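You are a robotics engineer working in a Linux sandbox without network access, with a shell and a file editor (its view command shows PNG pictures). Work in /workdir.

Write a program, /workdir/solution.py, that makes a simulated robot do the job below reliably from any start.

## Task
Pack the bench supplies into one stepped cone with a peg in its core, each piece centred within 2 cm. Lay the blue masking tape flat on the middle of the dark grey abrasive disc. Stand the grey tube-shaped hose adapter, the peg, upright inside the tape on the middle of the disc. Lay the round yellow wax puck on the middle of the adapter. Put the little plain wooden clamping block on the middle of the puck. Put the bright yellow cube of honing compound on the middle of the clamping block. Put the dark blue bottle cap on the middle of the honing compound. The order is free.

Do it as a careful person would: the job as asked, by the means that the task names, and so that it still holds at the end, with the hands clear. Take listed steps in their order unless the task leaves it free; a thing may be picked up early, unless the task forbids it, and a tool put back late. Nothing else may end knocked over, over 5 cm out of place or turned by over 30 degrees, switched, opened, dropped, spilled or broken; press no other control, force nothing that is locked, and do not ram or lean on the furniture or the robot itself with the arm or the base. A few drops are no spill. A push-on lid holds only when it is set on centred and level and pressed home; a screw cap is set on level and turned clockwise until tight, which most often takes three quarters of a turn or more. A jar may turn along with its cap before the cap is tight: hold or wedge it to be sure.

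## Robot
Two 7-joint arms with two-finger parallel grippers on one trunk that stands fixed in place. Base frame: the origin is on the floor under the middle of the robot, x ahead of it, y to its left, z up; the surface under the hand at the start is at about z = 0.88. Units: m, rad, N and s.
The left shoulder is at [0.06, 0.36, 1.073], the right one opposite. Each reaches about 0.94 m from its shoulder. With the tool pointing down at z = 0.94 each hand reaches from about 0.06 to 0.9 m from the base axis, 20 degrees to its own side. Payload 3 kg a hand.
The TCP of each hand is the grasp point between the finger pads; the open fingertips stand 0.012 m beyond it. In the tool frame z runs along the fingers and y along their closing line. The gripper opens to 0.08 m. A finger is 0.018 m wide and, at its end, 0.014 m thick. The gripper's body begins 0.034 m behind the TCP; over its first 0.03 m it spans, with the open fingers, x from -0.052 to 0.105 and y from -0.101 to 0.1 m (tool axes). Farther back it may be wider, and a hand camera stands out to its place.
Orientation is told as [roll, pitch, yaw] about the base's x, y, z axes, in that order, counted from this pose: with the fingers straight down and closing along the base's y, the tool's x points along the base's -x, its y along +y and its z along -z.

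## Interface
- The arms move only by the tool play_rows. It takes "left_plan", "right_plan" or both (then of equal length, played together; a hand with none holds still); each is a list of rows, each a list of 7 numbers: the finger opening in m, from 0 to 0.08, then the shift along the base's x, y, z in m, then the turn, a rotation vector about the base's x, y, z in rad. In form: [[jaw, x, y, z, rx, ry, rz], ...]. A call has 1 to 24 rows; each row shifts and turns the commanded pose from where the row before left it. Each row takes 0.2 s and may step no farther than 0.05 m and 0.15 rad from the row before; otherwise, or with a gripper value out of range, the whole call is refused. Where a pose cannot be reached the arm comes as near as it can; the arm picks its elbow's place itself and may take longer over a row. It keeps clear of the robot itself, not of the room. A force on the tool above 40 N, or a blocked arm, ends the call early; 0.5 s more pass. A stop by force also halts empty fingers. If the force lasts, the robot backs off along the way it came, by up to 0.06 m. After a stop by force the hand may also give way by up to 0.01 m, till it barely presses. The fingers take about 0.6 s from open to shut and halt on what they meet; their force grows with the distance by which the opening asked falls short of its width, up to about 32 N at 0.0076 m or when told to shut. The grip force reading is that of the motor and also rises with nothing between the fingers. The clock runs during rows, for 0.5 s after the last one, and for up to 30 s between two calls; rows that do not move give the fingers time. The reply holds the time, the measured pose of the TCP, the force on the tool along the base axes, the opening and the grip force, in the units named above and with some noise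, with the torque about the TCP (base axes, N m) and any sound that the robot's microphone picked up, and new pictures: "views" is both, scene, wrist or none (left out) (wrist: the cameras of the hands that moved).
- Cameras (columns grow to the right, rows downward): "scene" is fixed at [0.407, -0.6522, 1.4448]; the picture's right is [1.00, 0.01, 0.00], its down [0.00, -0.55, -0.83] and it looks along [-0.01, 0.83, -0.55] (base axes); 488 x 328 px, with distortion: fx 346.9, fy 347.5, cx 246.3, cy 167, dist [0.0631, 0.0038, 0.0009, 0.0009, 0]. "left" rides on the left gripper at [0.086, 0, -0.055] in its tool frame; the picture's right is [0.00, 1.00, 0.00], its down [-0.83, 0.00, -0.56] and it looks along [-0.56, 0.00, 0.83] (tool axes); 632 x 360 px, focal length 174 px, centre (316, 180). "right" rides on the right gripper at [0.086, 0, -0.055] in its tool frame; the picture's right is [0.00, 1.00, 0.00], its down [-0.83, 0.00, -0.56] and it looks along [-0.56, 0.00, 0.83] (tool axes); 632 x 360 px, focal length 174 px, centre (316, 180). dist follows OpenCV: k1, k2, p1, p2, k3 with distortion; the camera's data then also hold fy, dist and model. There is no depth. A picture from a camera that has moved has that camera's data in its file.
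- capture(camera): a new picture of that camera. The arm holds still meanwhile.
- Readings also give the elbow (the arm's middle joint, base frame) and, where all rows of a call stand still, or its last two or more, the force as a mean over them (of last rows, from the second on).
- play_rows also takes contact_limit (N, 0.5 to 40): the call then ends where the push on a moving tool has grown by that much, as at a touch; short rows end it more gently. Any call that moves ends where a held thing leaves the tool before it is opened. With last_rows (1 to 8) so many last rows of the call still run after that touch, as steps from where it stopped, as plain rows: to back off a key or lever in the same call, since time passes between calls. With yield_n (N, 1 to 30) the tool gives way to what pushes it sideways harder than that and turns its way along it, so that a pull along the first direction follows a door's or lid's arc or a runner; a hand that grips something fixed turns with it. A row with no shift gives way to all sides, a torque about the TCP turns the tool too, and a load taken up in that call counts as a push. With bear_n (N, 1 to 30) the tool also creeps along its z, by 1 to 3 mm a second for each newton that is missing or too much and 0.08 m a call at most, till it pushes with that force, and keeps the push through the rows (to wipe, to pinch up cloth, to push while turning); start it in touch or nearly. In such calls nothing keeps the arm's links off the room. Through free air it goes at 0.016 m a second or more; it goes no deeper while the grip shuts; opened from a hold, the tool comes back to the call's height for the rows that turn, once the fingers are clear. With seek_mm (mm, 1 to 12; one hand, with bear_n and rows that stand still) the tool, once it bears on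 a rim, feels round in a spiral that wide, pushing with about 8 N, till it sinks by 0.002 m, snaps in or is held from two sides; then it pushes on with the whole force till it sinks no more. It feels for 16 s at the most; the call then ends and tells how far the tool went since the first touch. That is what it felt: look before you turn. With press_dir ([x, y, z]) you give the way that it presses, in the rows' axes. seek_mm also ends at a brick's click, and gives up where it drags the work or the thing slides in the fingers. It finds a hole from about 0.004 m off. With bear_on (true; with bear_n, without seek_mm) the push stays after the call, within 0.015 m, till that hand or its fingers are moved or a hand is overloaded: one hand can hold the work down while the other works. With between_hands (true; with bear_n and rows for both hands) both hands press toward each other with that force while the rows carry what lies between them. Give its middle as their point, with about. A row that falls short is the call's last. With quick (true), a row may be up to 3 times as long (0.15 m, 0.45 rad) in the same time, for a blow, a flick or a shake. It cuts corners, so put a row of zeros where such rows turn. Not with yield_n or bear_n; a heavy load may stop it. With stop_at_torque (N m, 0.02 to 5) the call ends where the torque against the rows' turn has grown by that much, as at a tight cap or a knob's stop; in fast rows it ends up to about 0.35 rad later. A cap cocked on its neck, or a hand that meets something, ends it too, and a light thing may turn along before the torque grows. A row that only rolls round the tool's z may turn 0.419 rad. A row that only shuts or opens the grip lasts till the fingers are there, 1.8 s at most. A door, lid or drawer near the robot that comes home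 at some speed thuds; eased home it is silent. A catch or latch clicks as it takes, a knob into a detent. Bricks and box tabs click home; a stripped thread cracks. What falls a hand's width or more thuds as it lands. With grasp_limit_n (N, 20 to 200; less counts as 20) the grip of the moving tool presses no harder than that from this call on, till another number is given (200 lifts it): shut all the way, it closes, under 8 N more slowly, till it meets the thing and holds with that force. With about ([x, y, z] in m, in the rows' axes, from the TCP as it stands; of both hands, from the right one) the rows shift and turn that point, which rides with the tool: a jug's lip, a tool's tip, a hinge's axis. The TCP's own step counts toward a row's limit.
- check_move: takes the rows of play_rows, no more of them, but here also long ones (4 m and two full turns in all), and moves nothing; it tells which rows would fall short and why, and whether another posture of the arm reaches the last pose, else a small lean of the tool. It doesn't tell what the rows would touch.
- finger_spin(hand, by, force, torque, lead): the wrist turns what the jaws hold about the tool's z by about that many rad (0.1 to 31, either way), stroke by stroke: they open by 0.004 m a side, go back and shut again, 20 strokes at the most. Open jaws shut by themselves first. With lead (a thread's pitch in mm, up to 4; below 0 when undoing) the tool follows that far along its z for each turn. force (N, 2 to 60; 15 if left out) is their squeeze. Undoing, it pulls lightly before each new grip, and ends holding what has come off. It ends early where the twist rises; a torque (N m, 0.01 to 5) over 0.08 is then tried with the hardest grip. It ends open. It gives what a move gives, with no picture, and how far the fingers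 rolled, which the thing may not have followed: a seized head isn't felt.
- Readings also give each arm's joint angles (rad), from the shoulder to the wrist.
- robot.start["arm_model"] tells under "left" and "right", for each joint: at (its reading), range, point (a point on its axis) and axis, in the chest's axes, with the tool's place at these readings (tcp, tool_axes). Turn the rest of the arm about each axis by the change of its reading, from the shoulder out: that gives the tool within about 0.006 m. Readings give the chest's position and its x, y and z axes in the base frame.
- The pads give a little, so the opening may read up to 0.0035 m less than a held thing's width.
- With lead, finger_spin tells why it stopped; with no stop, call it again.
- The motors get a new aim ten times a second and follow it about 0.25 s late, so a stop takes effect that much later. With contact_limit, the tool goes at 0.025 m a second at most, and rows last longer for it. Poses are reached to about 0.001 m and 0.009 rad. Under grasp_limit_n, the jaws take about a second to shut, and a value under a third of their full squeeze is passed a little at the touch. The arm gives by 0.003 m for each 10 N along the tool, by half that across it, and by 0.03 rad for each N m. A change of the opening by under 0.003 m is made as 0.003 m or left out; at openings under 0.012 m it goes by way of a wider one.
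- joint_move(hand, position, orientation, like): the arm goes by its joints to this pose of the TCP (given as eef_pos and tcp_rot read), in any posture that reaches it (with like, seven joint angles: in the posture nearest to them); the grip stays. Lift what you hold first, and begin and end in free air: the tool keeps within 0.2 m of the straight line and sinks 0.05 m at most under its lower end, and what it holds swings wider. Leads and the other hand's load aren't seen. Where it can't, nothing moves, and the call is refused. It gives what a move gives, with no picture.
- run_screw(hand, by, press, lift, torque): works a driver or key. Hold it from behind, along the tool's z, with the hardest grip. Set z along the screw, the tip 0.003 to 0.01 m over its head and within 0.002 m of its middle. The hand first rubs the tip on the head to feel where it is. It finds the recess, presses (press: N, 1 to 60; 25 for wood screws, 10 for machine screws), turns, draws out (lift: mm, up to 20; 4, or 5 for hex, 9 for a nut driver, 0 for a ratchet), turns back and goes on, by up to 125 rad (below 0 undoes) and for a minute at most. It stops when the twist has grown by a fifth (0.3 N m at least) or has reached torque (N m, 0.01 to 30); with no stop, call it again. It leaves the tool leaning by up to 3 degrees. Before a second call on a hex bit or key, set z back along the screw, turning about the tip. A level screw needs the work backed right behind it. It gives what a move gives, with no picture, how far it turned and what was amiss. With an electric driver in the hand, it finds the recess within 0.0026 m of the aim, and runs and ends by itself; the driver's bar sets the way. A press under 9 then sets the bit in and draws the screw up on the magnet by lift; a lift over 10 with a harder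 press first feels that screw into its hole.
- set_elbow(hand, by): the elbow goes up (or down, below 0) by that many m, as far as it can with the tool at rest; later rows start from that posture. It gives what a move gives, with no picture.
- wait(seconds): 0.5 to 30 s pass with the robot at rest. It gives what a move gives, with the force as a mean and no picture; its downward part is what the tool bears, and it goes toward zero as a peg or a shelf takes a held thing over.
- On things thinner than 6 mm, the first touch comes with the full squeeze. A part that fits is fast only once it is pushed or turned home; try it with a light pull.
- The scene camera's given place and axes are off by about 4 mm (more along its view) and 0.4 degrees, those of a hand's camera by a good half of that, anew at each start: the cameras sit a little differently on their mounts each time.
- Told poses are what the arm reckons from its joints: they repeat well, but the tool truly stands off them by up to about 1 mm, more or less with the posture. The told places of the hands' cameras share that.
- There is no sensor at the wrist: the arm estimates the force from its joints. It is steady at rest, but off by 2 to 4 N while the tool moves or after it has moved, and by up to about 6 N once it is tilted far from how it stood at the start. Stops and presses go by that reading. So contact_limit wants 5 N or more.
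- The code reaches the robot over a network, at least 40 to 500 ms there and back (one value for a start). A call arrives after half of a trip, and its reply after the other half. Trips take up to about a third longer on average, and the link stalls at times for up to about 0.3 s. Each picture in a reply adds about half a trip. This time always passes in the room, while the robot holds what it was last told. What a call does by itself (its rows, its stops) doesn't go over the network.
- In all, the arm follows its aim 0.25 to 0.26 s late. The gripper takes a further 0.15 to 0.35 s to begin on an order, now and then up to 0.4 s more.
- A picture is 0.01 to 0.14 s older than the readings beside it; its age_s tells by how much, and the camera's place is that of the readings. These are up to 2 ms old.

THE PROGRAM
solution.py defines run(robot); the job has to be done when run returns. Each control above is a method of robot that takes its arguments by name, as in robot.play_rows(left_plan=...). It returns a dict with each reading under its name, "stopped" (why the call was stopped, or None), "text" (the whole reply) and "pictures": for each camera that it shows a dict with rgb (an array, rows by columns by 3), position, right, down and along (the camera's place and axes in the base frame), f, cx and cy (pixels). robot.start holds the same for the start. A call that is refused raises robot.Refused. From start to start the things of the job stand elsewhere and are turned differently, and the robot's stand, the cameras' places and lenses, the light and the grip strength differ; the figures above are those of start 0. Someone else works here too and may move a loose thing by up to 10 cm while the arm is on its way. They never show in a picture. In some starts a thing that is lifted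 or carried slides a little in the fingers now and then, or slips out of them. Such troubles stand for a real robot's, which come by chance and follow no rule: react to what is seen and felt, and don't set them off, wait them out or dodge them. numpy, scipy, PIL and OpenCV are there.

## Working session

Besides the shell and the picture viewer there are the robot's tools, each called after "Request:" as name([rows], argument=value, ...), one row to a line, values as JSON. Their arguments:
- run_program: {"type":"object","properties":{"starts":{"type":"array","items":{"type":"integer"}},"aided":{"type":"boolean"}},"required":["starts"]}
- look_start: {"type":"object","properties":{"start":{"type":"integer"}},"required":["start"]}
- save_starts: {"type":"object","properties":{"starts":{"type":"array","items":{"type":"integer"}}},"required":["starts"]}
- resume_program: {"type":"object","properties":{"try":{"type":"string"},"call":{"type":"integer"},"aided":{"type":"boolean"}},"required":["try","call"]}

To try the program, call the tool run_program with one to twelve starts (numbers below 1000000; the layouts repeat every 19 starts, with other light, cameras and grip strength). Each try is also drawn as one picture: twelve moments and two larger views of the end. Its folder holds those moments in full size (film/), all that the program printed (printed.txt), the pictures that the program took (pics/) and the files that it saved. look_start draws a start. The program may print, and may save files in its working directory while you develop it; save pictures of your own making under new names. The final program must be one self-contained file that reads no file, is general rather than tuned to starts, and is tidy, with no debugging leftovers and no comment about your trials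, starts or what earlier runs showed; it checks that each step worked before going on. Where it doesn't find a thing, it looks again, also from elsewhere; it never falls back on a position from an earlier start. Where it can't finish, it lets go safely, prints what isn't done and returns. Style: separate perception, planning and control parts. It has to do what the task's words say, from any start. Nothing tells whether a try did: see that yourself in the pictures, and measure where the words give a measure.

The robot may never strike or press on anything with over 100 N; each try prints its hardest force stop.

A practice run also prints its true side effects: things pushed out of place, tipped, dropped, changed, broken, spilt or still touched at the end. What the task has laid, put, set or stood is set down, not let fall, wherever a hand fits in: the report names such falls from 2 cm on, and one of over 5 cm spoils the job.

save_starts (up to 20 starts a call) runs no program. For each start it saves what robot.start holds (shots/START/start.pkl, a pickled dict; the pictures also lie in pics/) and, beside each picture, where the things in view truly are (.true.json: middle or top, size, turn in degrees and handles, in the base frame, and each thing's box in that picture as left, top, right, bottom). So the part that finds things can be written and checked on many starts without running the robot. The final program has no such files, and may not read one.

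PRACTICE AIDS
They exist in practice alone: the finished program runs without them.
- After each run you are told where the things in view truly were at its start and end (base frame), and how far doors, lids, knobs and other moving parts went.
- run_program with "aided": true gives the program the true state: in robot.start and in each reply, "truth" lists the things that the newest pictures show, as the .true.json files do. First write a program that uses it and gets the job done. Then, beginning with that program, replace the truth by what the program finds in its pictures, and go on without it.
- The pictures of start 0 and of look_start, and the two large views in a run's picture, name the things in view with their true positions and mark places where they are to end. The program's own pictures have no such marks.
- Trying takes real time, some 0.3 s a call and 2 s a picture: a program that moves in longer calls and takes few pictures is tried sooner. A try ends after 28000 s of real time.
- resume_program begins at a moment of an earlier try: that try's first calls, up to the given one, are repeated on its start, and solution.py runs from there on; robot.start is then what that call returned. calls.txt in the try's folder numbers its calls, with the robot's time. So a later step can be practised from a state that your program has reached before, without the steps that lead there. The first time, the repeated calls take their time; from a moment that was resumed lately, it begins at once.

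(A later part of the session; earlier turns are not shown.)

```bash
cd /workdir; cat src/p5_plan.py
```

```text
# =============================================================================
# Planning
# =============================================================================

def bearing(hand, place):
    return math.atan2(place[1] - SHOULDERS[hand][1], place[0] - SHOULDERS[hand][0])


def twist(hand, tool):
    """The tool's yaw against the arm's direction, counted the way the wrist can turn."""
    x = upright(-tool.axes[:, 2]) @ tool.axes[:, 0]
    return (math.atan2(-x[1], -x[0]) - bearing(hand, tool.place) + 2.35) % (2 * math.pi) - 2.35


def wrist_place(hand, tool):
    along = tool.axes[:, 2]
    flange = tool.place - 0.207 * along
    out = flange - SHOULDERS[hand]
    return flange - 0.088 * unit(out - (out @ along) * along)


def strain(hand, tool):
    """How awkward a pose is for an arm; infinite where it is out of reach."""
    span = np.linalg.norm(wrist_place(hand, tool) - SHOULDERS[hand])
    turned, lean = twist(hand, tool), angle_between(tool.axes[:, 2], -UP)
    if not (0.215 < span < 0.712 and -1.9 < turned < 3.4 and lean < 1.1):
        return math.inf
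    return (2 * abs(span - 0.45) + 2 * ramp(span, 0.25, 0.215) + 2 * ramp(span, 0.68, 0.712)
            + 0.3 * abs(turned) + ramp(turned, -1.5, -1.9) + ramp(turned, 2.0, 3.4) + 3 * lean)


def body_points(hand, tool):
    """Points on the hand's body and under the wrist and forearm, in the base frame."""
    wrist = wrist_place(hand, tool)
    back = unit((SHOULDERS[hand] - wrist) * (1, 1, 0))
    forearm = patch((-0.04, 0.16), (-0.08, 0.08), -0.065, 0.04) @ [back, np.cross(UP, back), UP]
    return np.vstack([tool.apply(BODY_POINTS), wrist + forearm])


class Relief:
    """Tells how far points keep from the things of a height chart."""

    MARGINS = np.array([0.0, 0.005, 0.01, 0.015, 0.02, 0.03])

    def __init__(self, heights):
        self.layers = np.dstack([Chart.widened(heights, margin) for margin in self.MARGINS])
        self.sideways = np.r_[-1.0, self.MARGINS[:-1]]

    def gap(self, points):
        return np.maximum(points[:, 2:] - self.layers[Chart.cells(points)], self.sideways).min()


class Surroundings:
    """All that is in the way, but for the pieces that are left out."""

    def __init__(self, scene, *leave_out):
        pieces = scene.piece_heights(leave_out)
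        self.inland, self.heights = scene.inland, np.maximum(pieces, scene.clutter)
        self.pieces, self.clutter = Relief(pieces), Relief(scene.clutter)
        self.hazard = np.maximum(ramp(scene.inland, 0.1, 0.02),
                                 Chart.widened(scene.clutter, 0.03) > 0)

    def tightness(self, hand, tool, opening):
        """A cost for how near the hand comes to things; infinite where it would hit them."""
        fingers, body = tool.apply(finger_points(opening)), body_points(hand, tool)
        finger_gap, body_gap = self.pieces.gap(fingers), self.pieces.gap(body)
        finger_room, body_room = self.clutter.gap(fingers), self.clutter.gap(body)
        over_bench = body[:, 2].min() - BENCH_Z
        if min(finger_gap, body_gap - 0.004, over_bench - 0.004, body_room + 0.012,
               finger_room + 0.012) < 0:
            return math.inf
        return (3 * ramp(min(finger_gap, finger_room), 0.015, 0.0) + 2 * (finger_gap < 0.001)
                + 5 * ramp(body_gap, 0.02, 0.004) + ramp(over_bench, 0.015, 0.004)
                + 2 * ramp(body_room, 0.015, 0.0) + 8 * ramp(body_room, 0.0, -0.012)
                + 12 * ramp(finger_room, 0.001, -0.012))

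    def free_spots(self, piece, near, stack):
        """Some bare places of the bench, well away from the stack and the edge."""
        room = ndimage.distance_transform_edt(self.heights == 0) * Chart.CELL
        free = ((room > piece.radius + 0.035) & (self.inland > piece.radius + 0.04)
                & (np.linalg.norm(Chart.XY - stack[:2], axis=2) > 0.19) & (Chart.XY[..., 0] < 0.75))
        spots = []
        for xy in sorted(Chart.XY[free], key=lambda xy: apart(xy, near)):
            if len(spots) < 5 and all(apart(xy, spot) > 0.1 for spot in spots):
                spots.append(np.r_[xy, BENCH_Z])
        return spots


@dataclass
class Move:
    """One way to take a piece and to set it down."""
    piece: Piece
    hand: str
    width: float
    in_tool: Pose       # the piece in the tool's frame
    goal: Pose          # the piece where it is set down
    cost: float
    floor: float = BENCH_Z + 0.012      # the lowest level at which it is carried

    @property
    def opening(self):
        return min(self.width + 0.018, FULL_OPENING)

    def tool_at(self, pose):
        return pose @ self.in_tool.inverse()

    def rest(self, place):
        """The piece's pose after it is let go at a place."""
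        return self.piece.resting(self.piece.settled(self.goal.axes), place,
                                  self.piece.foot(self.goal))

    def drawn_back(self, tool):
        """The tool's pose with the fingertips clear of the piece."""
        behind = -self.in_tool.apply(self.piece.corners)[:, 2].min()
        return tool.shifted(-tool.axes[:, 2] * (behind + FINGER_TIP + 0.018))

    def overhead(self, tool):
        """The tool's pose for the first look at the piece."""
        return self.drawn_back(tool).shifted(UP * 0.07)


def pinch_lines(piece, pose):
    """The pinches whose closing line lies about level, each with its middle and that line."""
    frames = [pose]
    if piece.round:
        axis = pose.axes[:, 2]
        level = unit(np.cross(axis, UP)) if abs(axis[2]) < 0.999 else pose.axes[:, 1]
        axes = np.c_[np.cross(level, axis), level, axis]
        frames = [Pose(axes @ turn(UP * step * math.pi / 12), pose.place) for step in range(24)]
    for frame in frames:
        for pinch in piece.pinches:
            line = frame.axes @ pinch.line
            if abs(line[2]) < 0.6:
                for sign in (1,) if piece.round else (1, -1):
                    yield pinch, frame.apply(np.array(pinch.middle)), sign * line


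def rightings(piece, pose, ups):
    """Turns that make one of the directions point up, with their costs.

    A wide turn may stop a little short, from where the piece settles by itself.
    """
    for up in ups:
        cost = 0.0 if up in piece.ups else 10.0
        full = turn_between(np.eye(3), upright(pose.axes @ up))
        yield turn(full), cost
        if np.linalg.norm(full) > 1.0:
            yield turn(full - 0.25 * unit(full)), cost + 8.0


def grips(piece, pose, turns):
    """Tool poses that hold a piece, with fingertips that stay over its foot at both ends."""
    for pinch, middle, line in pinch_lines(piece, pose):
        down = unit(line * line[2] - UP)
        for lean in np.radians([0, -15, 15, -30, 30, -42, 42, -54, 54]):
            along = turn(line * lean) @ down
            axes = np.c_[np.cross(line, along), line, along]
            corners = pose.apply(piece.corners) - middle
            tips = finger_points(pinch.width) @ axes.T
            for righting, cost in turns:
                ups = (UP, righting[2])
                if max(along @ up for up in ups) > -0.45:
                    continue
                back = max(0.0, 0.004 - PALM_DEPTH - (corners @ along).min(),
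                           *(((corners @ up).min() + 0.0015 - (tips @ up).min()) / -(along @ up)
                             for up in ups))
                cost += pinch.cost + 60 * back + 3 * abs(line[2])
                for lift in (back, back + 0.008):
                    if lift < 0.0145:
                        yield (Pose(axes, middle - lift * along), pinch.width, righting,
                               cost + 550 * (lift - back))


def plan_moves(piece, pose, ups, spots, surroundings):
    """The ways to set a piece on one of the spots with one of the directions up, the best first."""
    picks = []
    for tool, width, righting, cost in grips(piece, pose, list(rightings(piece, pose, ups))):
        for hand in HANDS:
            move = Move(piece, hand, width, tool.inverse() @ pose, pose, cost + strain(hand, tool))
            if move.cost < math.inf and strain(hand, move.drawn_back(tool)) < math.inf:
                move.cost += surroundings.tightness(hand, tool, move.opening)
                lean = angle_between(righting @ tool.axes[:, 2], -UP)
                picks.append((move.cost + 3 * lean, move, righting))
    moves = []
    for cost, move, righting in sorted(picks, key=lambda pick: pick[0]):
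        if cost == math.inf or len(moves) > 150 * len(spots):
            break
        ready = move.drawn_back(move.tool_at(pose))
        passing = surroundings.tightness(move.hand, ready, move.opening)
        for spot in spots:
            for yaw in np.arange(-5, 7) * math.pi / 6:
                goal = piece.resting(turn(UP * yaw) @ righting @ pose.axes, spot, spot[2])
                tool = move.tool_at(goal)
                cost = (move.cost + passing + strain(move.hand, tool) + 0.2 * abs(yaw)
                        + 3 * apart(spot, pose.place))
                if cost < math.inf:
                    cost += surroundings.tightness(move.hand, tool, move.opening)
                if cost < math.inf:
                    moves.append(replace(move, goal=goal, cost=cost))
    return sorted(moves, key=lambda move: move.cost)


def leading_on(moves, goal, surroundings):
    """Those moves after which the piece can be set on its goal the right way up."""
    verdicts = []
    for move in moves:
        piece, rest = move.piece, move.rest(move.goal.place)
        known = [works for pose, works in verdicts if pose.is_near(rest, 0.01, 0.1)]
        if not known and len(verdicts) < 12:
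            known = [bool(plan_moves(piece, rest, piece.ups, [goal], surroundings))]
            verdicts.append((rest, known[0]))
        if known and known[0]:
            yield move


def plan_first_halves(piece, pose, goal, surroundings):
    """The ways to set a piece down so that a second grip can stack it, the best first.

    One with flat sides may lie on the stack meanwhile, where the hand has room to lean.
    """
    places = [surroundings.free_spots(piece, pose.place, goal)] + ([] if piece.round else [[goal]])
    ways = [leading_on(plan_moves(piece, pose, [up], spots, surroundings), goal, surroundings)
            for up in piece.rest_ups for spots in places]
    return heapq.merge(*ways, key=lambda move: move.cost)


def times_met(hand, grip, earlier):
    """How many of some earlier hands' grips are much the same as this one."""
    return sum(hand == other and grip.is_near(tool, 0.006, 0.2) for other, tool in earlier)


def sweep(hand, start, end, via, spacing):
    """Tool poses from one pose to another by way of a point, turning as the wrist can."""
    yaws = [bearing(hand, tool.place) + twist(hand, tool) for tool in (start, end)]
    leans = [turn_between(tool_axes(yaw), tool.axes) for yaw, tool in zip(yaws, (start, end))]
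    corners = np.array([start.place, via, end.place])
    marks = np.cumsum([0.0, apart(start.place, via) + 1e-6, apart(via, end.place) + 1e-6])
    angle = abs(yaws[1] - yaws[0]) + np.linalg.norm(leans[1] - leans[0])
    count = math.ceil(max(marks[-1] / spacing, angle / 0.13))
    return [Pose(turn(leans[0] + share * (leans[1] - leans[0]))
                 @ tool_axes(yaws[0] + share * (yaws[1] - yaws[0])),
                 np.array([np.interp(share * marks[-1], marks, corners[:, k]) for k in range(3)]))
            for share in np.linspace(0, 1, count + 1)]


def detours(start, end):
    """Points between two places that a path may go by, the straight way first."""
    aside = np.cross(UP, unit((end - start) * (1, 1, 0)))
    yield (start + end) / 2
    if apart(start, end) > 0.06:
        for offset in (0.04, -0.04, 0.08, -0.08, 0.13, -0.13, 0.2, -0.2):
            for share in (0.5, 0.25, 0.75):
                yield start + share * (end - start) + offset * aside


def lifted_path(hand, tools, points, ceiling, keep_low):
    """The tool poses at heights where the hand and the points in its frame clear a chart."""
    heights = []
    for tool in tools:
        cloud = np.vstack([body_points(hand, tool), tool.apply(points)])
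        lift = (ceiling[Chart.cells(cloud)] - cloud[:, 2]).max()
        heights.append(tool.place[2] + (lift if keep_low else max(lift, 0.0)))
    heights = ndimage.grey_closing(ndimage.maximum_filter1d(heights, 3), 7, mode="nearest")
    path = [tool.shifted(UP * (z - tool.place[2])) for tool, z in zip(tools, heights)]
    return path if all(strain(hand, tool) < math.inf for tool in path[1:]) else None


def plan_travel(hand, start, end, opening, surroundings):
    """A path of the empty hand, well above all things, that ends over or at a pose."""
    floor = BENCH_Z + (0.11 if apart(start.place, end.place) > 0.03 else 0.02)
    ceiling = np.maximum(Chart.widened(surroundings.heights, 0.02) + 0.03, floor)
    for via in detours(start.place, end.place):
        tools = sweep(hand, start, end, via, 0.035)
        if path := lifted_path(hand, tools, finger_points(opening), ceiling, False):
            return path
    return None


def plan_carry(move, start, end, surroundings):
    """A path of the loaded hand that ends over a pose.

    It keeps low and over bare bench, where a piece that slips does least harm.
    """
    piece, hand = move.piece, move.hand
    spokes = np.vstack([piece.corners * (share, share, 1) for share in (1.0, 0.6, 0.2)])
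    points = np.vstack([finger_points(move.width), move.in_tool.apply(spokes)])
    ceiling = np.maximum(Chart.widened(surroundings.heights, 0.015) + 0.02, move.floor)
    best, least = None, math.inf
    for via in detours(start.place, end.place):
        if path := lifted_path(hand, sweep(hand, start, end, via, 0.02), points, ceiling, True):
            poses = [tool @ move.in_tool for tool in path]
            cost = sum(apart(a.place, b.place) * (1 + 25 * (piece.foot(b) - BENCH_Z))
                       * (1 + 2 * surroundings.hazard[Chart.cells(b.place)])
                       for a, b in zip(poses, poses[1:]))
            if cost < least:
                best, least = path, cost
    return best


def first_leg(path):
    """The part of a carrying path up to its climb, after which the load is looked at."""
    heights = np.array([tool.place[2] for tool in path])
    climb = np.flatnonzero(heights < heights.min() + 0.01)[-1]
    if 2 < climb and (climb < len(path) - 1 or climb > 14):
        return path[:min(climb, 12) + 1]
    return path


def survey_poses(hand, attempt):
    """Poses from which a hand sees its half of the bench; other ones at each attempt."""
    side = math.copysign(1, SHOULDERS[hand][1])
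    ahead, out = ((0.0, 0.0), (-0.05, 0.06), (-0.03, -0.07), (-0.02, 0.16))[attempt]
    return [Pose(tool_axes(side * yaw, pitch), np.array([x + ahead, side * (y + out), z]))
            for x, y, z, yaw, pitch in (
                (0.42, 0.47, 1.17, 0.0, 0.25), (0.64, 0.45, 1.14, 0.0, 0.45),
                (0.72, 0.28, 1.12, -1.5, 0.0), (0.50, 0.25, 1.12, -1.5, 0.0),
                (0.42, 0.10, 1.17, 0.0, 0.25), (0.62, 0.10, 1.14, 0.0, 0.45),
                (0.72, 0.15, 1.12, 1.3, 0.0), (0.50, 0.20, 1.12, 1.3, 0.0))]


def poses_around(hand, place, height):
    """Those poses within reach from which the hand's camera sees a place from all sides."""
    poses = []
    for turned in (-1.55, -0.15, 1.3, 2.7):
        axes = tool_axes(bearing(hand, place) + turned)
        poses.append(Pose(axes, np.r_[place[:2], height] + 0.04 * axes[:, 0]))
    return [tool for tool in poses if strain(hand, tool) < math.inf]


def rest_pose(hand):
    return Pose(tool_axes(), np.array([0.32, math.copysign(0.57, SHOULDERS[hand][1]), 1.1]))


def high_above(hand, place):
    """The point of easy reach, well over all things, that lies nearest above a place."""
    out = (place - SHOULDERS[hand]) * (1, 1, 0)
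    return SHOULDERS[hand] + np.clip(np.linalg.norm(out), 0.35, 0.6) * unit(out) + 0.18 * UP


def stack_spot(piece, poses):
    """Where a piece's underside belongs: on the last piece's middle, drawn toward the disc's."""
    support, last = SUPPORT[piece], poses[PIECES[PIECES.index(piece) - 1]].place[:2]
    pull = np.clip((poses[DISC].place[:2] - last) / 2, -0.0015, 0.0015)
    return np.r_[last + pull, support.top(poses[support])]


def sits_right(piece, poses, strictly):
    """Whether a piece stands level on the middle of its support: as it should, or as will do."""
    support = SUPPORT[piece]
    if not all(needed in poses for needed in (piece, support, DISC)):
        return False
    tolerance, ups = (0.005, piece.ups) if strictly else (0.015, piece.ups + piece.spare_ups)
    pose = poses[piece]
    return (apart(pose.place, poses[support].place) <= tolerance
            and apart(pose.place, poses[DISC].place) <= 0.017
            and abs(piece.foot(pose) - support.top(poses[support])) < 0.005
            and any(angle_between(pose.axes @ up, UP) < 0.1 for up in ups))


def in_the_way(piece, poses):
    """The topmost piece that has to go before this one can be stacked, or None."""
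    at_goal = piece.resting(np.eye(3), stack_spot(piece, poses), stack_spot(piece, poses)[2])
    later = [other for other in PIECES[PIECES.index(piece) + 1:] if other in poses]
    blocking = []
    for other in later:
        covers = footprint(other, poses[other])
        lying_on = (covers[footprint(piece, poses[piece]) > 0] > 0).sum() > 4 and (
            poses[other].place[2] > poses[piece].place[2] + 0.006)
        if lying_on or (covers[footprint(piece, at_goal) > 0] > piece.foot(at_goal)).any():
            blocking.append(other)
    return max(blocking, key=lambda other: other.top(poses[other]), default=None)
```

```bash
cd /workdir; cat src/p6_control.py
```

```text
# =============================================================================
# Control
# =============================================================================

class Setback(Exception):
    """A step did not work; the job goes on from what is seen next."""


class Arm:
    """One arm with its gripper and its camera."""

    def __init__(self, robot, hand):
        self.robot, self.hand = robot, hand
        self.mount = Mount()
        self.jaw = FULL_OPENING
        self.easy_posture = list(robot.start[f"{hand}_joint angles"])
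        self._read(robot.start)

    def _read(self, reply):
        roll, pitch, yaw = reply[f"{self.hand}_tcp_rot"]
        self.tool = Pose(tool_axes(yaw, pitch, roll), np.array(reply[f"{self.hand}_eef_pos"]))
        self.opening = reply[f"{self.hand}_opening"]
        self.fell_short = any("out of reach" in key for key in reply)

    def _command(self, control, **arguments):
        try:
            reply = control(**arguments)
        except self.robot.Refused as refusal:
            raise Setback(f"a move was refused: {refusal}") from refusal
        self._read(reply)
        return reply["stopped"]

    def _rows(self, path, stride, swing):
        rows = []
        for start, end in zip([self.tool] + path, path):
            shift, spin = end.place - start.place, turn_between(start.axes, end.axes)
            count = math.ceil(max(np.linalg.norm(shift) / stride, np.linalg.norm(spin) / swing, 1))
            rows += [[self.jaw] + (np.r_[shift, spin] / count).tolist()] * count
        return rows

    def _play(self, rows, **options):
        """Plays rows; tells whether they ran to their end."""
        stopped = self._command(self.robot.play_rows, **{f"{self.hand}_plan": rows}, **options)
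        if "left the tool" in (stopped or ""):
            self._command(self.robot.wait, seconds=1.0)     # the fingers are still closing
        return not (stopped or self.fell_short)

    def follow(self, path, stride=0.04, **options):
        """Moves along tool poses; tells whether it got to the last."""
        rows = self._rows(path, stride, 0.14)
        return (all(self._play(rows[k:k + 24], **options) for k in range(0, len(rows), 24))
                and self.tool.is_near(path[-1], 0.006, 0.05))

    def sink_till_touch(self):
        self.follow([self.tool.shifted(UP * (BENCH_Z - self.tool.place[2]))], stride=0.005,
                    contact_limit=6)

    def unwind(self):
        """Frees an arm that is caught at its joints' ends: it goes up into an easy posture."""
        place = high_above(self.hand, self.tool.place)
        self._command(self.robot.joint_move, hand=self.hand, position=place.tolist(),
                      orientation=[0.0, 0.0, bearing(self.hand, place)], like=self.easy_posture)

    def can_follow(self, path):
        keys = path[::-math.ceil(len(path) / 24)][::-1]
        try:
            reply = self.robot.check_move(**{f"{self.hand}_plan": self._rows(keys, 4.0, 4.0)})
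        except self.robot.Refused:
            return False
        return "would fall short" not in reply["text"]

    def set_jaw(self, opening):
        self.jaw = float(min(opening, FULL_OPENING))
        self._play([[self.jaw] + [0.0] * 6])

    @property
    def is_holding(self):
        return self.jaw == 0 and self.opening > 0.006

    def look(self):
        picture = self.robot.capture(camera=self.hand)["pictures"][self.hand]
        return View(picture, self.mount, self.tool, self.opening)


class Job:
    """Builds the stack from the bottom up, always going by what the cameras last showed."""

    ROUNDS = 36
    SEARCHES = 3        # how many may be in vain
    STRICT_TRIES = 3    # how often a piece is stacked before less than the best will do

    def __init__(self, robot):
        self.arms = {hand: Arm(robot, hand) for hand in HANDS}
        self.scene = Scene()
        self.laid = set()               # pieces that were set down on the stack and checked there
        self.tries = Counter()
        self.failed_grips = []
        self.vain_searches = 0

    # The job as a whole

    def build(self):
        self.scene.find_all(self.survey(0), [arm.mount for arm in self.arms.values()])
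        for _ in range(self.ROUNDS):
            try:
                if not self.undone():
                    self.review(self.scene.poses[DISC].place)
                    if not self.undone():
                        return
                may_search = self.vain_searches < self.SEARCHES
                if (self.scene.missing() and may_search) or not self.advance(self.undone()[0]):
                    if not may_search:
                        return
                    self.search()
            except Setback as setback:
                print(f"Setback: {setback}.")

    def undone(self):
        """The pieces from the lowest one on that isn't in its place."""
        poses = self.scene.poses
        done = [DISC in poses] + [piece in self.laid and sits_right(piece, poses, strictly=False)
                                  for piece in PIECES[1:]]
        return () if all(done) else PIECES[done.index(False):]

    def advance(self, piece):
        """Does the next thing toward stacking a piece; tells whether there was any."""
        poses = self.scene.poses
        if piece not in poses:
            return False
        if other := in_the_way(piece, poses):
            return self.put_aside(other)
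        return (self.stack(piece, piece.ups) or self.prepare(piece)
                or self.stack(piece, piece.spare_ups) or self.dig_out(piece))

    def stack(self, piece, ups):
        """Takes a piece straight to the stack, if it can be set there with a direction up."""
        poses, surroundings = self.scene.poses, Surroundings(self.scene, piece)
        moves = plan_moves(piece, poses[piece], ups, [stack_spot(piece, poses)], surroundings)
        return self.make_one_of(moves, surroundings, onto_stack=True)

    def prepare(self, piece):
        poses, surroundings = self.scene.poses, Surroundings(self.scene, piece)
        moves = plan_first_halves(piece, poses[piece], stack_spot(piece, poses), surroundings)
        return self.make_one_of(moves, surroundings)

    def put_aside(self, piece):
        poses, surroundings = self.scene.poses, Surroundings(self.scene, piece)
        spots = surroundings.free_spots(piece, poses[piece].place, poses[DISC].place)
        moves = plan_moves(piece, poses[piece], piece.rest_ups, spots, surroundings)
        return self.make_one_of(moves, surroundings)

    def dig_out(self, piece):
        """Takes pieces off the stack till one that lies against it can be put aside."""
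        pose, stacked = self.scene.poses[piece], PIECES[1:PIECES.index(piece)]
        bare = Surroundings(self.scene, piece, *stacked)
        spots = bare.free_spots(piece, pose.place, self.scene.poses[DISC].place)
        if (apart(pose.place, self.scene.poses[DISC].place) < 0.16
                and plan_moves(piece, pose, piece.rest_ups, spots, bare)):
            for above in reversed(stacked):
                if not self.put_aside(above):
                    break
                if self.put_aside(piece):
                    return True
        return False

    def finish(self):
        """Lets go of anything held, clears the hands and tells what is left undone."""
        for arm in self.arms.values():
            try:
                if arm.is_holding:
                    arm.sink_till_touch()
                    arm.set_jaw(arm.opening + 0.02)
                self.rest(arm)
            except Setback as setback:
                print(f"The {arm.hand} hand did not get back: {setback}.")
        if undone := self.undone():
            print(f"Not done: {names(undone)}.")
        else:
            print("The stack is complete.")

    # Looking

    def survey(self, attempt):
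        views = []
        for arm in self.arms.values():
            views += self.look_from(arm, survey_poses(arm.hand, attempt))
        return views

    def look_from(self, arm, tools):
        self.rest(self.other(arm))
        views = []
        for tool in tools:
            try:
                self.travel(arm, tool)
            except Setback as setback:
                print(f"Looking from where the hand is: {setback}.")
            views.append(arm.look())
        return views

    def review(self, place):
        """Looks at a place from all sides and brings the pieces' poses up to date."""
        height = max(1.11, float(self.scene.piece_heights().max()) + 0.07)
        arm = max(self.arms.values(), key=lambda arm: (
            len(poses_around(arm.hand, place, height)), -apart(arm.tool.place, place)))
        return self.scene.update(self.look_from(arm, poses_around(arm.hand, place, height)))

    def search(self):
        """Looks over the whole bench anew, and from nearer by for the pieces still missing."""
        missing = self.scene.missing()
        print(f"Searching for {names(missing) or 'a way to go on'}.")
        views = self.survey(1 + self.vain_searches)
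        for piece, place in self.scene.update(views):
            if piece in self.scene.missing():
                self.review(place)
        self.scene.chart(views)
        self.failed_grips.clear()
        self.vain_searches += len(self.scene.missing()) >= len(missing)

    def give_up_step(self, place, reason):
        """Ends a step after a new look at the place where it went wrong."""
        self.review(place)
        raise Setback(reason)

    # Moving the empty hand

    def other(self, arm):
        return next(other for other in self.arms.values() if other is not arm)

    def rest(self, arm):
        if not arm.tool.is_near(rest_pose(arm.hand), 0.02, 0.2):
            self.travel(arm, rest_pose(arm.hand))

    def travel(self, arm, end):
        """Brings the empty hand to a pose, or as near above it as the things there allow."""
        for last_try in (False, True):
            start = arm.tool
            path = plan_travel(arm.hand, start, end, arm.jaw, Surroundings(self.scene))
            if path and arm.follow(path):
                return
            if last_try or not (arm.fell_short and arm.tool.is_near(start, 0.02, 0.1)):
                raise Setback(f"the {arm.hand} hand did not reach its place")
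            arm.unwind()

    def withdraw(self, arm, move):
        """Lets go, with no more opening than is needed, and draws the fingers back, then up."""
        if arm.is_holding:
            arm.set_jaw(arm.opening + 0.01)
        clear = move.drawn_back(arm.tool)
        arm.follow([clear, clear.shifted(UP * 0.03)], stride=0.012)
        arm.set_jaw(move.opening)

    # Moving a piece

    def make_one_of(self, moves, surroundings, onto_stack=False):
        """Makes the first of the moves that the arm can follow; tells whether there is one."""
        refused, everything = [], Surroundings(self.scene)
        for move in moves:
            arm, grip = self.arms[move.hand], move.tool_at(self.scene.poses[move.piece])
            if (times_met(arm.hand, grip, self.failed_grips)
                    or times_met(arm.hand, grip, refused) > 1):
                continue
            ready, end = move.drawn_back(grip), move.tool_at(move.goal)
            there = plan_travel(arm.hand, arm.tool, move.overhead(grip), move.opening, everything)
            carry = there and plan_carry(move, grip, end, surroundings)
            if carry:
                self.rest(self.other(arm))
                keys = there[::4] + [there[-1], ready, grip] + carry[::4] + [carry[-1], end]
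                if arm.can_follow(keys + [move.drawn_back(end)]):
                    self.transfer(move, onto_stack)
                    return True
            refused.append((arm.hand, grip))
            if len(refused) >= 40:
                break
        return False

    def transfer(self, move, onto_stack):
        """Takes a piece to its goal and checks that it stands there."""
        arm, piece, poses = self.arms[move.hand], move.piece, self.scene.poses
        print(f"Taking the {piece.name} {'to the stack' if onto_stack else 'to another place'}.")
        load = self.take(arm, move)
        try:
            self.deliver(arm, move, load, onto_stack)
        except Setback as setback:
            place = arm.tool.place
            if arm.is_holding:
                self.abandon(arm, move, load)
            else:
                self.withdraw(arm, move)
            self.give_up_step(place, str(setback))
        near = [other for other in PIECES
                if other in poses and apart(poses[other].place, move.goal.place) < 0.15]
        verdict = self.scene.check([arm.look()], near)[piece]
        if verdict is not Verdict.SEEN or (onto_stack and piece in self.scene.strayed):
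            self.review(move.goal.place)
        if onto_stack:
            self.tries[piece] += 1
            if sits_right(piece, poses, strictly=self.tries[piece] <= self.STRICT_TRIES):
                self.laid.add(piece)

    def take(self, arm, move):
        """Grips a piece and tells how it sits in the fingers."""
        piece, poses = move.piece, self.scene.poses
        planned = poses[piece]
        self.failed_grips.append((arm.hand, move.tool_at(planned)))    # till it has worked
        self.travel(arm, move.overhead(move.tool_at(planned)))
        arm.set_jaw(move.opening)
        try:
            self.reach_round(arm, move, planned)
            arm.set_jaw(0.0)
            if abs(arm.opening - move.width) > 0.006:
                raise Setback(f"the fingers did not close on the {piece.name} as they should")
        except Setback as setback:
            self.withdraw(arm, move)
            self.give_up_step(planned.place, str(setback))
        self.failed_grips.pop()
        view = arm.look()
        self.scene.confirm(piece, [view])
        self.laid.discard(piece)
        load = Load(piece, poses.pop(piece), view)
        move.in_tool = load.in_tool
        return load

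    def reach_round(self, arm, move, planned):
        """Comes down on a piece, looking at it twice on the way, till the fingers are beside it."""
        ready = move.drawn_back(self.aim_at(arm, move, planned))
        over = ready.shifted(UP * (arm.tool.place[2] - ready.place[2]))
        if not arm.follow([over, ready], stride=0.02):
            raise Setback(f"the hand did not get to the {move.piece.name}")
        grip = self.aim_at(arm, move, planned)
        if not (arm.follow([move.drawn_back(grip), grip], stride=0.005, contact_limit=8)
                or arm.tool.is_near(grip, 0.002, 0.03)):
            raise Setback(f"the fingers did not get round the {move.piece.name}")

    def aim_at(self, arm, move, planned):
        """The tool's pose for the grip, by a new picture."""
        piece, poses = move.piece, self.scene.poses
        verdict = self.scene.check([arm.look()], [piece])[piece]
        if (verdict in (Verdict.DOUBTFUL, Verdict.GONE)
                or not poses[piece].is_near(planned, 0.008, 0.15)):
            raise Setback(f"the {piece.name} is not where it was")
        return move.tool_at(poses[piece])

    def deliver(self, arm, move, load, onto_stack):
        """Carries the load to its goal, sets it down and lets go."""
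        for _ in range(3):
            self.carry(arm, move, load, onto_stack)
            if self.lower(arm, move, load):
                self.scene.poses[move.piece] = move.rest((arm.tool @ load.in_tool).place)
                self.withdraw(arm, move)
                return
        raise Setback(f"the {move.piece.name} did not touch down where it should")

    def abandon(self, arm, move, load):
        """Carries the load, high over all things, to a free spot and sets it down there."""
        piece, surroundings = move.piece, Surroundings(self.scene)
        spots = surroundings.free_spots(piece, arm.tool.place,
                                        self.scene.poses.get(DISC, move.goal).place)
        goals = [piece.resting(axes, spot, BENCH_Z)
                 for axes in (move.goal.axes, load.origin.axes) for spot in spots]
        goals = [goal for goal in goals if strain(arm.hand, move.tool_at(goal))
                 + surroundings.tightness(arm.hand, move.tool_at(goal), move.opening) < math.inf]
        move.goal = (goals + [load.origin])[0]
        move.floor = max(piece.foot(arm.tool @ load.in_tool) + 0.02, BENCH_Z + 0.05)
        try:
            self.deliver(arm, move, load, onto_stack=False)
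        except Setback as setback:
            print(f"Setback: {setback}.")
            if arm.is_holding:
                arm.sink_till_touch()
            self.withdraw(arm, move)

    def watch(self, arm, move, load):
        """Checks that the load is still held, and how; gives the picture."""
        if not arm.is_holding:
            raise Setback(f"the {move.piece.name} slipped out of the fingers")
        view = arm.look()
        if load.watch(view):
            print(f"The {move.piece.name} has slid in the fingers.")
        move.in_tool = load.in_tool
        return view

    def carry(self, arm, move, load, onto_stack):
        """Brings the load over its goal, leg by leg."""
        for _ in range(12):
            path = plan_carry(move, arm.tool, move.tool_at(move.goal), Surroundings(self.scene))
            if not path:
                raise Setback(f"there is no way on with the {move.piece.name}")
            leg = first_leg(path)
            ran = arm.follow(leg, stride=0.03)
            view = self.watch(arm, move, load)
            if not ran:
                raise Setback(f"the hand was held up with the {move.piece.name}")
            if leg is path:
                if onto_stack:
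                    self.aim_at_stack(view, move, load)
                if apart(arm.tool.place, move.tool_at(move.goal).place) < 0.008:
                    return
        raise Setback(f"the {move.piece.name} did not get to its goal")

    def aim_at_stack(self, view, move, load):
        """Checks the stack under the load and sets the goal by it."""
        piece = move.piece
        held = solids({piece: view.tool @ load.in_tool})
        verdicts = self.scene.check([view], PIECES[:PIECES.index(piece)], held).values()
        if self.undone()[0] is not piece or (Verdict.DOUBTFUL in verdicts
                                             and Verdict.SEEN not in verdicts):
            raise Setback("the stack is not as it was left")
        spot = stack_spot(piece, self.scene.poses)
        move.goal = piece.resting(move.goal.axes, spot, spot[2])

    def lower(self, arm, move, load):
        """Lowers the load till it touches; tells whether it then stands on its goal."""
        end = move.tool_at(move.goal)
        over = end.shifted(UP * (arm.tool.place[2] - end.place[2]))
        arm.follow([over, end.shifted(UP * 0.005)], stride=0.005, contact_limit=6)
        touched = False
        for _ in range(2):
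            if arm.is_holding:
                touched = not arm.follow([end.shifted(-UP * 0.012)], stride=0.001, contact_limit=5)
                if arm.is_holding and touched and abs(arm.tool.place[2] - end.place[2]) < 0.003:
                    return True
        self.watch(arm, move, load)
        resting = arm.tool @ load.in_tool
        return (touched and apart(resting.place, move.goal.place) < 0.008
                and abs(move.piece.foot(resting) - move.piece.foot(move.goal)) < 0.012)


def names(pieces):
    return ", ".join(piece.name for piece in pieces)


def run(robot):
    job = Job(robot)
    try:
        job.build()
    except Exception as error:    # whatever went wrong, the hands still have to let go safely
        print(f"Stopping: {error}.")
    job.finish()
```

```bash
cd /workdir; cat src/p1_model.py src/p2_pieces.py
```

```text
"""Stacks the bench supplies into one stepped cone.

The file has four parts: the models of the pieces and the hand, perception
(silhouette fitting in the hand cameras' pictures), planning (grips, set-downs
and carrying paths) and control (the arms and the job itself).
"""
import heapq
import math
from collections import Counter
from dataclasses import dataclass, replace
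from enum import Enum

import cv2
import numpy as np
from scipy import ndimage
from scipy.optimize import least_squares
from scipy.spatial import ConvexHull
from scipy.spatial.transform import Rotation

# =============================================================================
# Models
# =============================================================================

BENCH_Z = 0.88
UP = np.array([0.0, 0.0, 1.0])
TOOL_DOWN = np.diag([-1.0, 1.0, -1.0])
SHOULDERS = {"left": np.array([0.06, 0.36, 1.073]), "right": np.array([0.06, -0.36, 1.073])}
HANDS = tuple(SHOULDERS)


def turn(vector):
    """The rotation matrix of a rotation vector."""
    return cv2.Rodrigues(np.asarray(vector, float))[0]


def turn_between(start, end):
    """The rotation vector, about the base's axes, from one orientation to another."""
    return Rotation.from_matrix(end @ start.T).as_rotvec()


def tool_axes(yaw=0.0, pitch=0.0, roll=0.0):
    return Rotation.from_euler("xyz", [roll, pitch, yaw]).as_matrix() @ TOOL_DOWN


def unit(vector):
    return vector / max(np.linalg.norm(vector), 1e-12)


def angle_between(a, b):
    return math.acos(np.clip(unit(a) @ unit(b), -1.0, 1.0))


def apart(a, b):
    """The distance of two places as seen from above."""
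    return math.hypot(a[0] - b[0], a[1] - b[1])


def upright(direction):
    """The smallest rotation that makes a direction point up."""
    direction = np.asarray(direction, float)
    axis = np.cross(direction, UP)
    if np.linalg.norm(axis) < 1e-9:
        axis = np.array([1.0, 0.0, 0.0])
    return turn(unit(axis) * angle_between(direction, UP))


def ramp(value, zero, one):
    """Runs from 0 at `zero` to 1 at `one`."""
    return np.clip((value - zero) / (one - zero), 0.0, 1.0)


@dataclass
class Pose:
    axes: np.ndarray
    place: np.ndarray

    def __matmul__(self, other):
        return Pose(self.axes @ other.axes, self.apply(other.place))

    def apply(self, points):
        return points @ self.axes.T + self.place

    def local(self, points):
        return (points - self.place) @ self.axes

    def inverse(self):
        return Pose(self.axes.T, -self.axes.T @ self.place)

    def shifted(self, shift):
        return Pose(self.axes, self.place + shift)

    def is_near(self, other, distance, angle):
        return (np.linalg.norm(self.place - other.place) <= distance
                and np.linalg.norm(turn_between(self.axes, other.axes)) <= angle)


class Solid:
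    """A convex body."""

    def __init__(self, corners):
        self.corners = np.asarray(corners, float)
        self.planes = np.unique(ConvexHull(self.corners).equations.round(6), axis=0)

    def hides(self, points, eye, margin):
        """Which of the points cannot be seen from the eye."""
        sight = eye - points
        sight /= np.linalg.norm(sight, axis=1, keepdims=True)
        height = points @ self.planes[:, :3].T + self.planes[:, 3] - margin
        slope = sight @ self.planes[:, :3].T
        reach = -height / np.where(np.abs(slope) < 1e-9, 1e-9, slope)
        enter = np.where(slope < 0, reach, -np.inf).max(axis=1)
        leave = np.where(slope >= 0, reach, np.inf).min(axis=1)
        return ((leave > np.maximum(enter, 4 * margin))
                & (enter < np.linalg.norm(eye - points, axis=1)))


def circle(radius, z, count=48):
    angles = np.linspace(0, 2 * math.pi, count, endpoint=False)
    return np.c_[radius * np.cos(angles), radius * np.sin(angles), np.full(count, z)]


def revolved(*rings):
    """The convex body through circles given as (radius, z)."""
    return Solid(np.vstack([circle(radius, z) for radius, z in rings]))


def prism(*levels):
    """The convex body through rectangles given as (half x, half y, z)."""
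    return Solid([(i * x, j * y, z) for x, y, z in levels for i in (-1, 1) for j in (-1, 1)])


def box(xs, ys, zs):
    return Solid([(x, y, z) for x in xs for y in ys for z in zs])


# How much a colour looks like each material. Colours are given against the
# bench's wood: red = log(R/G), blue = log(B/G), light = log(G).

def like_grey(red, blue, light):
    return (ramp(blue, 0.05, 0.10) * ramp(blue, 0.32, 0.24)
            * ramp(red, -0.01, -0.04) * ramp(red, -0.24, -0.17))


def like_disc(red, blue, light):
    return like_grey(red, blue, light) * ramp(light, -0.2, -0.4) * ramp(light, -2.0, -1.5)


def like_adapter(red, blue, light):
    pale = like_grey(red, blue, light) * ramp(light, 0.25, 0.05)
    bore = ramp(light, -1.0, -1.4) * ramp(blue, 0.32, 0.24) * ramp(red - blue, 0.15, 0.0)
    return np.maximum(pale, bore)


def like_tape(red, blue, light):
    return ramp(blue, 0.25, 0.45) * ramp(red, -0.14, -0.28)


def like_cap(red, blue, light):
    return (ramp(blue, 0.17, 0.28) * ramp(red, -0.07, -0.12) * ramp(red, -0.40, -0.30)
            * ramp(light, -0.3, -0.55))


def warm_hue(red, blue):
    """About 0 for lemon yellow, 0.2 for wax, 0.4 for pale wood and 0.6 for dark wood."""
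    return red / np.maximum(red - blue, 0.05)


def like_puck(red, blue, light):
    hue = warm_hue(red, blue)
    return ramp(red - blue, 0.22, 0.38) * ramp(hue, 0.02, 0.07) * ramp(hue, 0.32, 0.25)


def like_block(red, blue, light):
    hue = warm_hue(red, blue)
    return ramp(red - blue, 0.10, 0.22) * ramp(hue, 0.21, 0.28) * ramp(hue, 0.60, 0.50)


def like_compound(red, blue, light):
    return ramp(red - blue, 0.30, 0.55) * ramp(warm_hue(red, blue), 0.09, 0.04)


def like_bench(red, blue, light):
    not_grey = ramp(red - blue + 0.2 * np.minimum(light, 0), -0.16, -0.10)
    not_pink = ramp(red + 0.5 * blue, 0.06, 0.035)
    return ramp(red - blue, 0.21, 0.14) * not_grey * not_pink * ramp(light, -0.75, -0.5)


X, Y, Z, DOWNWARD = (1, 0, 0), (0, 1, 0), (0, 0, 1), (0, 0, -1)
MIDDLE = (0, 0, 0)
EITHER_WAY = (Z, DOWNWARD)


@dataclass
class Pinch:
    """A place where the fingers can take a piece, in its frame."""
    middle: tuple
    line: tuple
    width: float
    cost: float = 0.0


@dataclass(eq=False)
class Piece:
    """A piece's frame lies in its middle, with z up as it is to be stacked."""
    name: str
    parts: list
    colour: object
    pinches: tuple = ()
    round: bool = True
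    ups: tuple = (Z,)            # which of its directions are to point up in the stack
    spare_ups: tuple = ()        # which will do where it cannot be turned that way
    lying_ups: tuple = ()        # which others may point up after a fall
    bore: float = 0.0            # the radius at which a ring's colour ends inside
    pale: bool = False           # whether it also ends where its hue goes on darker
    plain: float = 0.0           # an unevenness that its top stays under and its underside passes

    def __post_init__(self):
        self.corners = np.vstack([part.corners for part in self.parts])
        self.height = np.ptp(self.corners[:, 2])
        self.radius = np.linalg.norm(self.corners[:, :2], axis=1).max()
        self.rest_ups = self.ups + self.spare_ups + self.lying_ups
        ends_alike = self.plain or DOWNWARD in self.ups
        self.distinct_ups = tuple(up for up in self.rest_ups if not (ends_alike and up == DOWNWARD))

    def foot(self, pose):
        return pose.apply(self.corners)[:, 2].min()

    def top(self, pose):
        return pose.apply(self.corners)[:, 2].max()

    def resting(self, axes, xy, level):
        """Its pose when it rests at a level, turned as given."""
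        pose = Pose(axes, np.array([xy[0], xy[1], 0.0]))
        return pose.shifted(UP * (level - self.foot(pose)))

    def settled(self, axes):
        """The turn into which it tips when it is let go on a level face."""
        return upright(max((unit(axes @ up) for up in self.rest_ups), key=UP.dot)) @ axes


DISC = Piece("abrasive disc", [revolved((0.0685, -0.0043), (0.0685, 0.0043))], like_disc)
TAPE = Piece(
    "masking tape", [revolved((0.056, -0.0125), (0.056, 0.0125))], like_tape,
    (Pinch((0, 0.047, 0), Y, 0.018), Pinch((0, -0.047, 0), Y, 0.018)), ups=EITHER_WAY, bore=0.041)
ADAPTER = Piece(
    "hose adapter",
    [revolved((0.026, -0.045), (0.029, -0.014)), revolved((0.031, -0.014), (0.032, 0.017)),
     revolved((0.033, 0.017), (0.0335, 0.045))], like_adapter,
    (Pinch((0, 0, 0.023), Y, 0.067), Pinch((0, 0, 0.034), Y, 0.067, 1.0),
     Pinch((0, 0, -0.028), Y, 0.054, 5.0)),
    spare_ups=(DOWNWARD,), lying_ups=((1, 0, -0.09),), pale=True)
PUCK = Piece(
    "wax puck", [revolved((0.0352, -0.011), (0.036, -0.009), (0.036, 0.009), (0.035, 0.011))],
    like_puck, (Pinch(MIDDLE, Y, 0.072),), ups=EITHER_WAY, lying_ups=(X,))
BLOCK = Piece(
    "clamping block", [prism((0.024, 0.0198, -0.013), (0.024, 0.0198, 0.013))], like_block,
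    (Pinch(MIDDLE, X, 0.048), Pinch(MIDDLE, Y, 0.04), Pinch(MIDDLE, Z, 0.026)),
    round=False, spare_ups=(DOWNWARD, Y, X), plain=0.026)
COMPOUND = Piece(
    "honing compound",
    [Solid(np.vstack([
        prism((0.016, 0.0174, -0.013), (0.017, 0.0187, -0.0105)).corners,
        prism((0.017, 0.0097, 0.011), (0.016, 0.0075, 0.013)).corners + (0, 0.0018, 0)]))],
    like_compound,
    (Pinch(MIDDLE, X, 0.036), Pinch((0, 0, -0.006), Y, 0.038, 12.0), Pinch(MIDDLE, Z, 0.026)),
    round=False, spare_ups=(X, (-1, 0, 0), DOWNWARD), lying_ups=((0, -1, -0.33), (0, 1, -0.5)))
CAP = Piece(
    "bottle cap", [revolved((0.0148, -0.008), (0.0148, 0.006), (0.014, 0.008))], like_cap,
    (Pinch(MIDDLE, Y, 0.03),), spare_ups=(DOWNWARD,), lying_ups=(X,), plain=0.05)

PIECES = (DISC, TAPE, ADAPTER, PUCK, BLOCK, COMPOUND, CAP)
SUPPORT = {TAPE: DISC, ADAPTER: DISC, PUCK: ADAPTER, BLOCK: PUCK, COMPOUND: BLOCK, CAP: COMPOUND}

FINGER_TIP = 0.012
FULL_OPENING = 0.08
PALM_DEPTH = 0.034
PALM = box((-0.028, 0.028), (-0.101, 0.101), (-0.06, -PALM_DEPTH))


def finger_solids(opening):
    """The fingertips and their shanks, in the tool's frame."""
    solids = []
    for side in (-1, 1):
        inner = side * opening / 2
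        solids.append(box((-0.009, 0.009), (inner, inner + side * 0.014), (-0.01, FINGER_TIP)))
        solids.append(Solid([(x, inner + side * y, z) for x in (-0.011, 0.011)
                             for y, z in ((0.005, -0.008), (0.016, -0.008),
                                          (0.014, -0.036), (0.036, -0.036))]))
    return solids


def finger_points(opening):
    """Points on the fingers' undersides and outer faces, in the tool's frame."""
    profile = ((0.0, FINGER_TIP), (0.007, FINGER_TIP), (0.014, FINGER_TIP), (0.016, -0.008),
               (0.026, -0.022))
    return np.array([(x, side * (opening / 2 + y), z)
                     for side in (-1, 1) for x in (-0.009, 0.0, 0.009) for y, z in profile])


def patch(xs, ys, z, spacing):
    xs, ys = (np.linspace(*ends, math.ceil(np.ptp(ends) / spacing) + 1) for ends in (xs, ys))
    return np.array([(x, y, z) for x in xs for y in ys])


# The gripper's flat body, the camera's stalk across it and the wrist's column.
BODY_POINTS = np.vstack(
    [patch((-0.034, 0.034), (-0.103, 0.103), z, spacing)
     for z, spacing in ((-PALM_DEPTH, 0.013), (-0.065, 0.025), (-0.1, 0.025), (-0.15, 0.035))]
    + [patch((-0.054, 0.107), (-0.028, 0.028), z, 0.015) for z in (-PALM_DEPTH, -0.075)]
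    + [circle(0.055, z, 12) for z in (-0.12, -0.17, -0.22, -0.27)])
```

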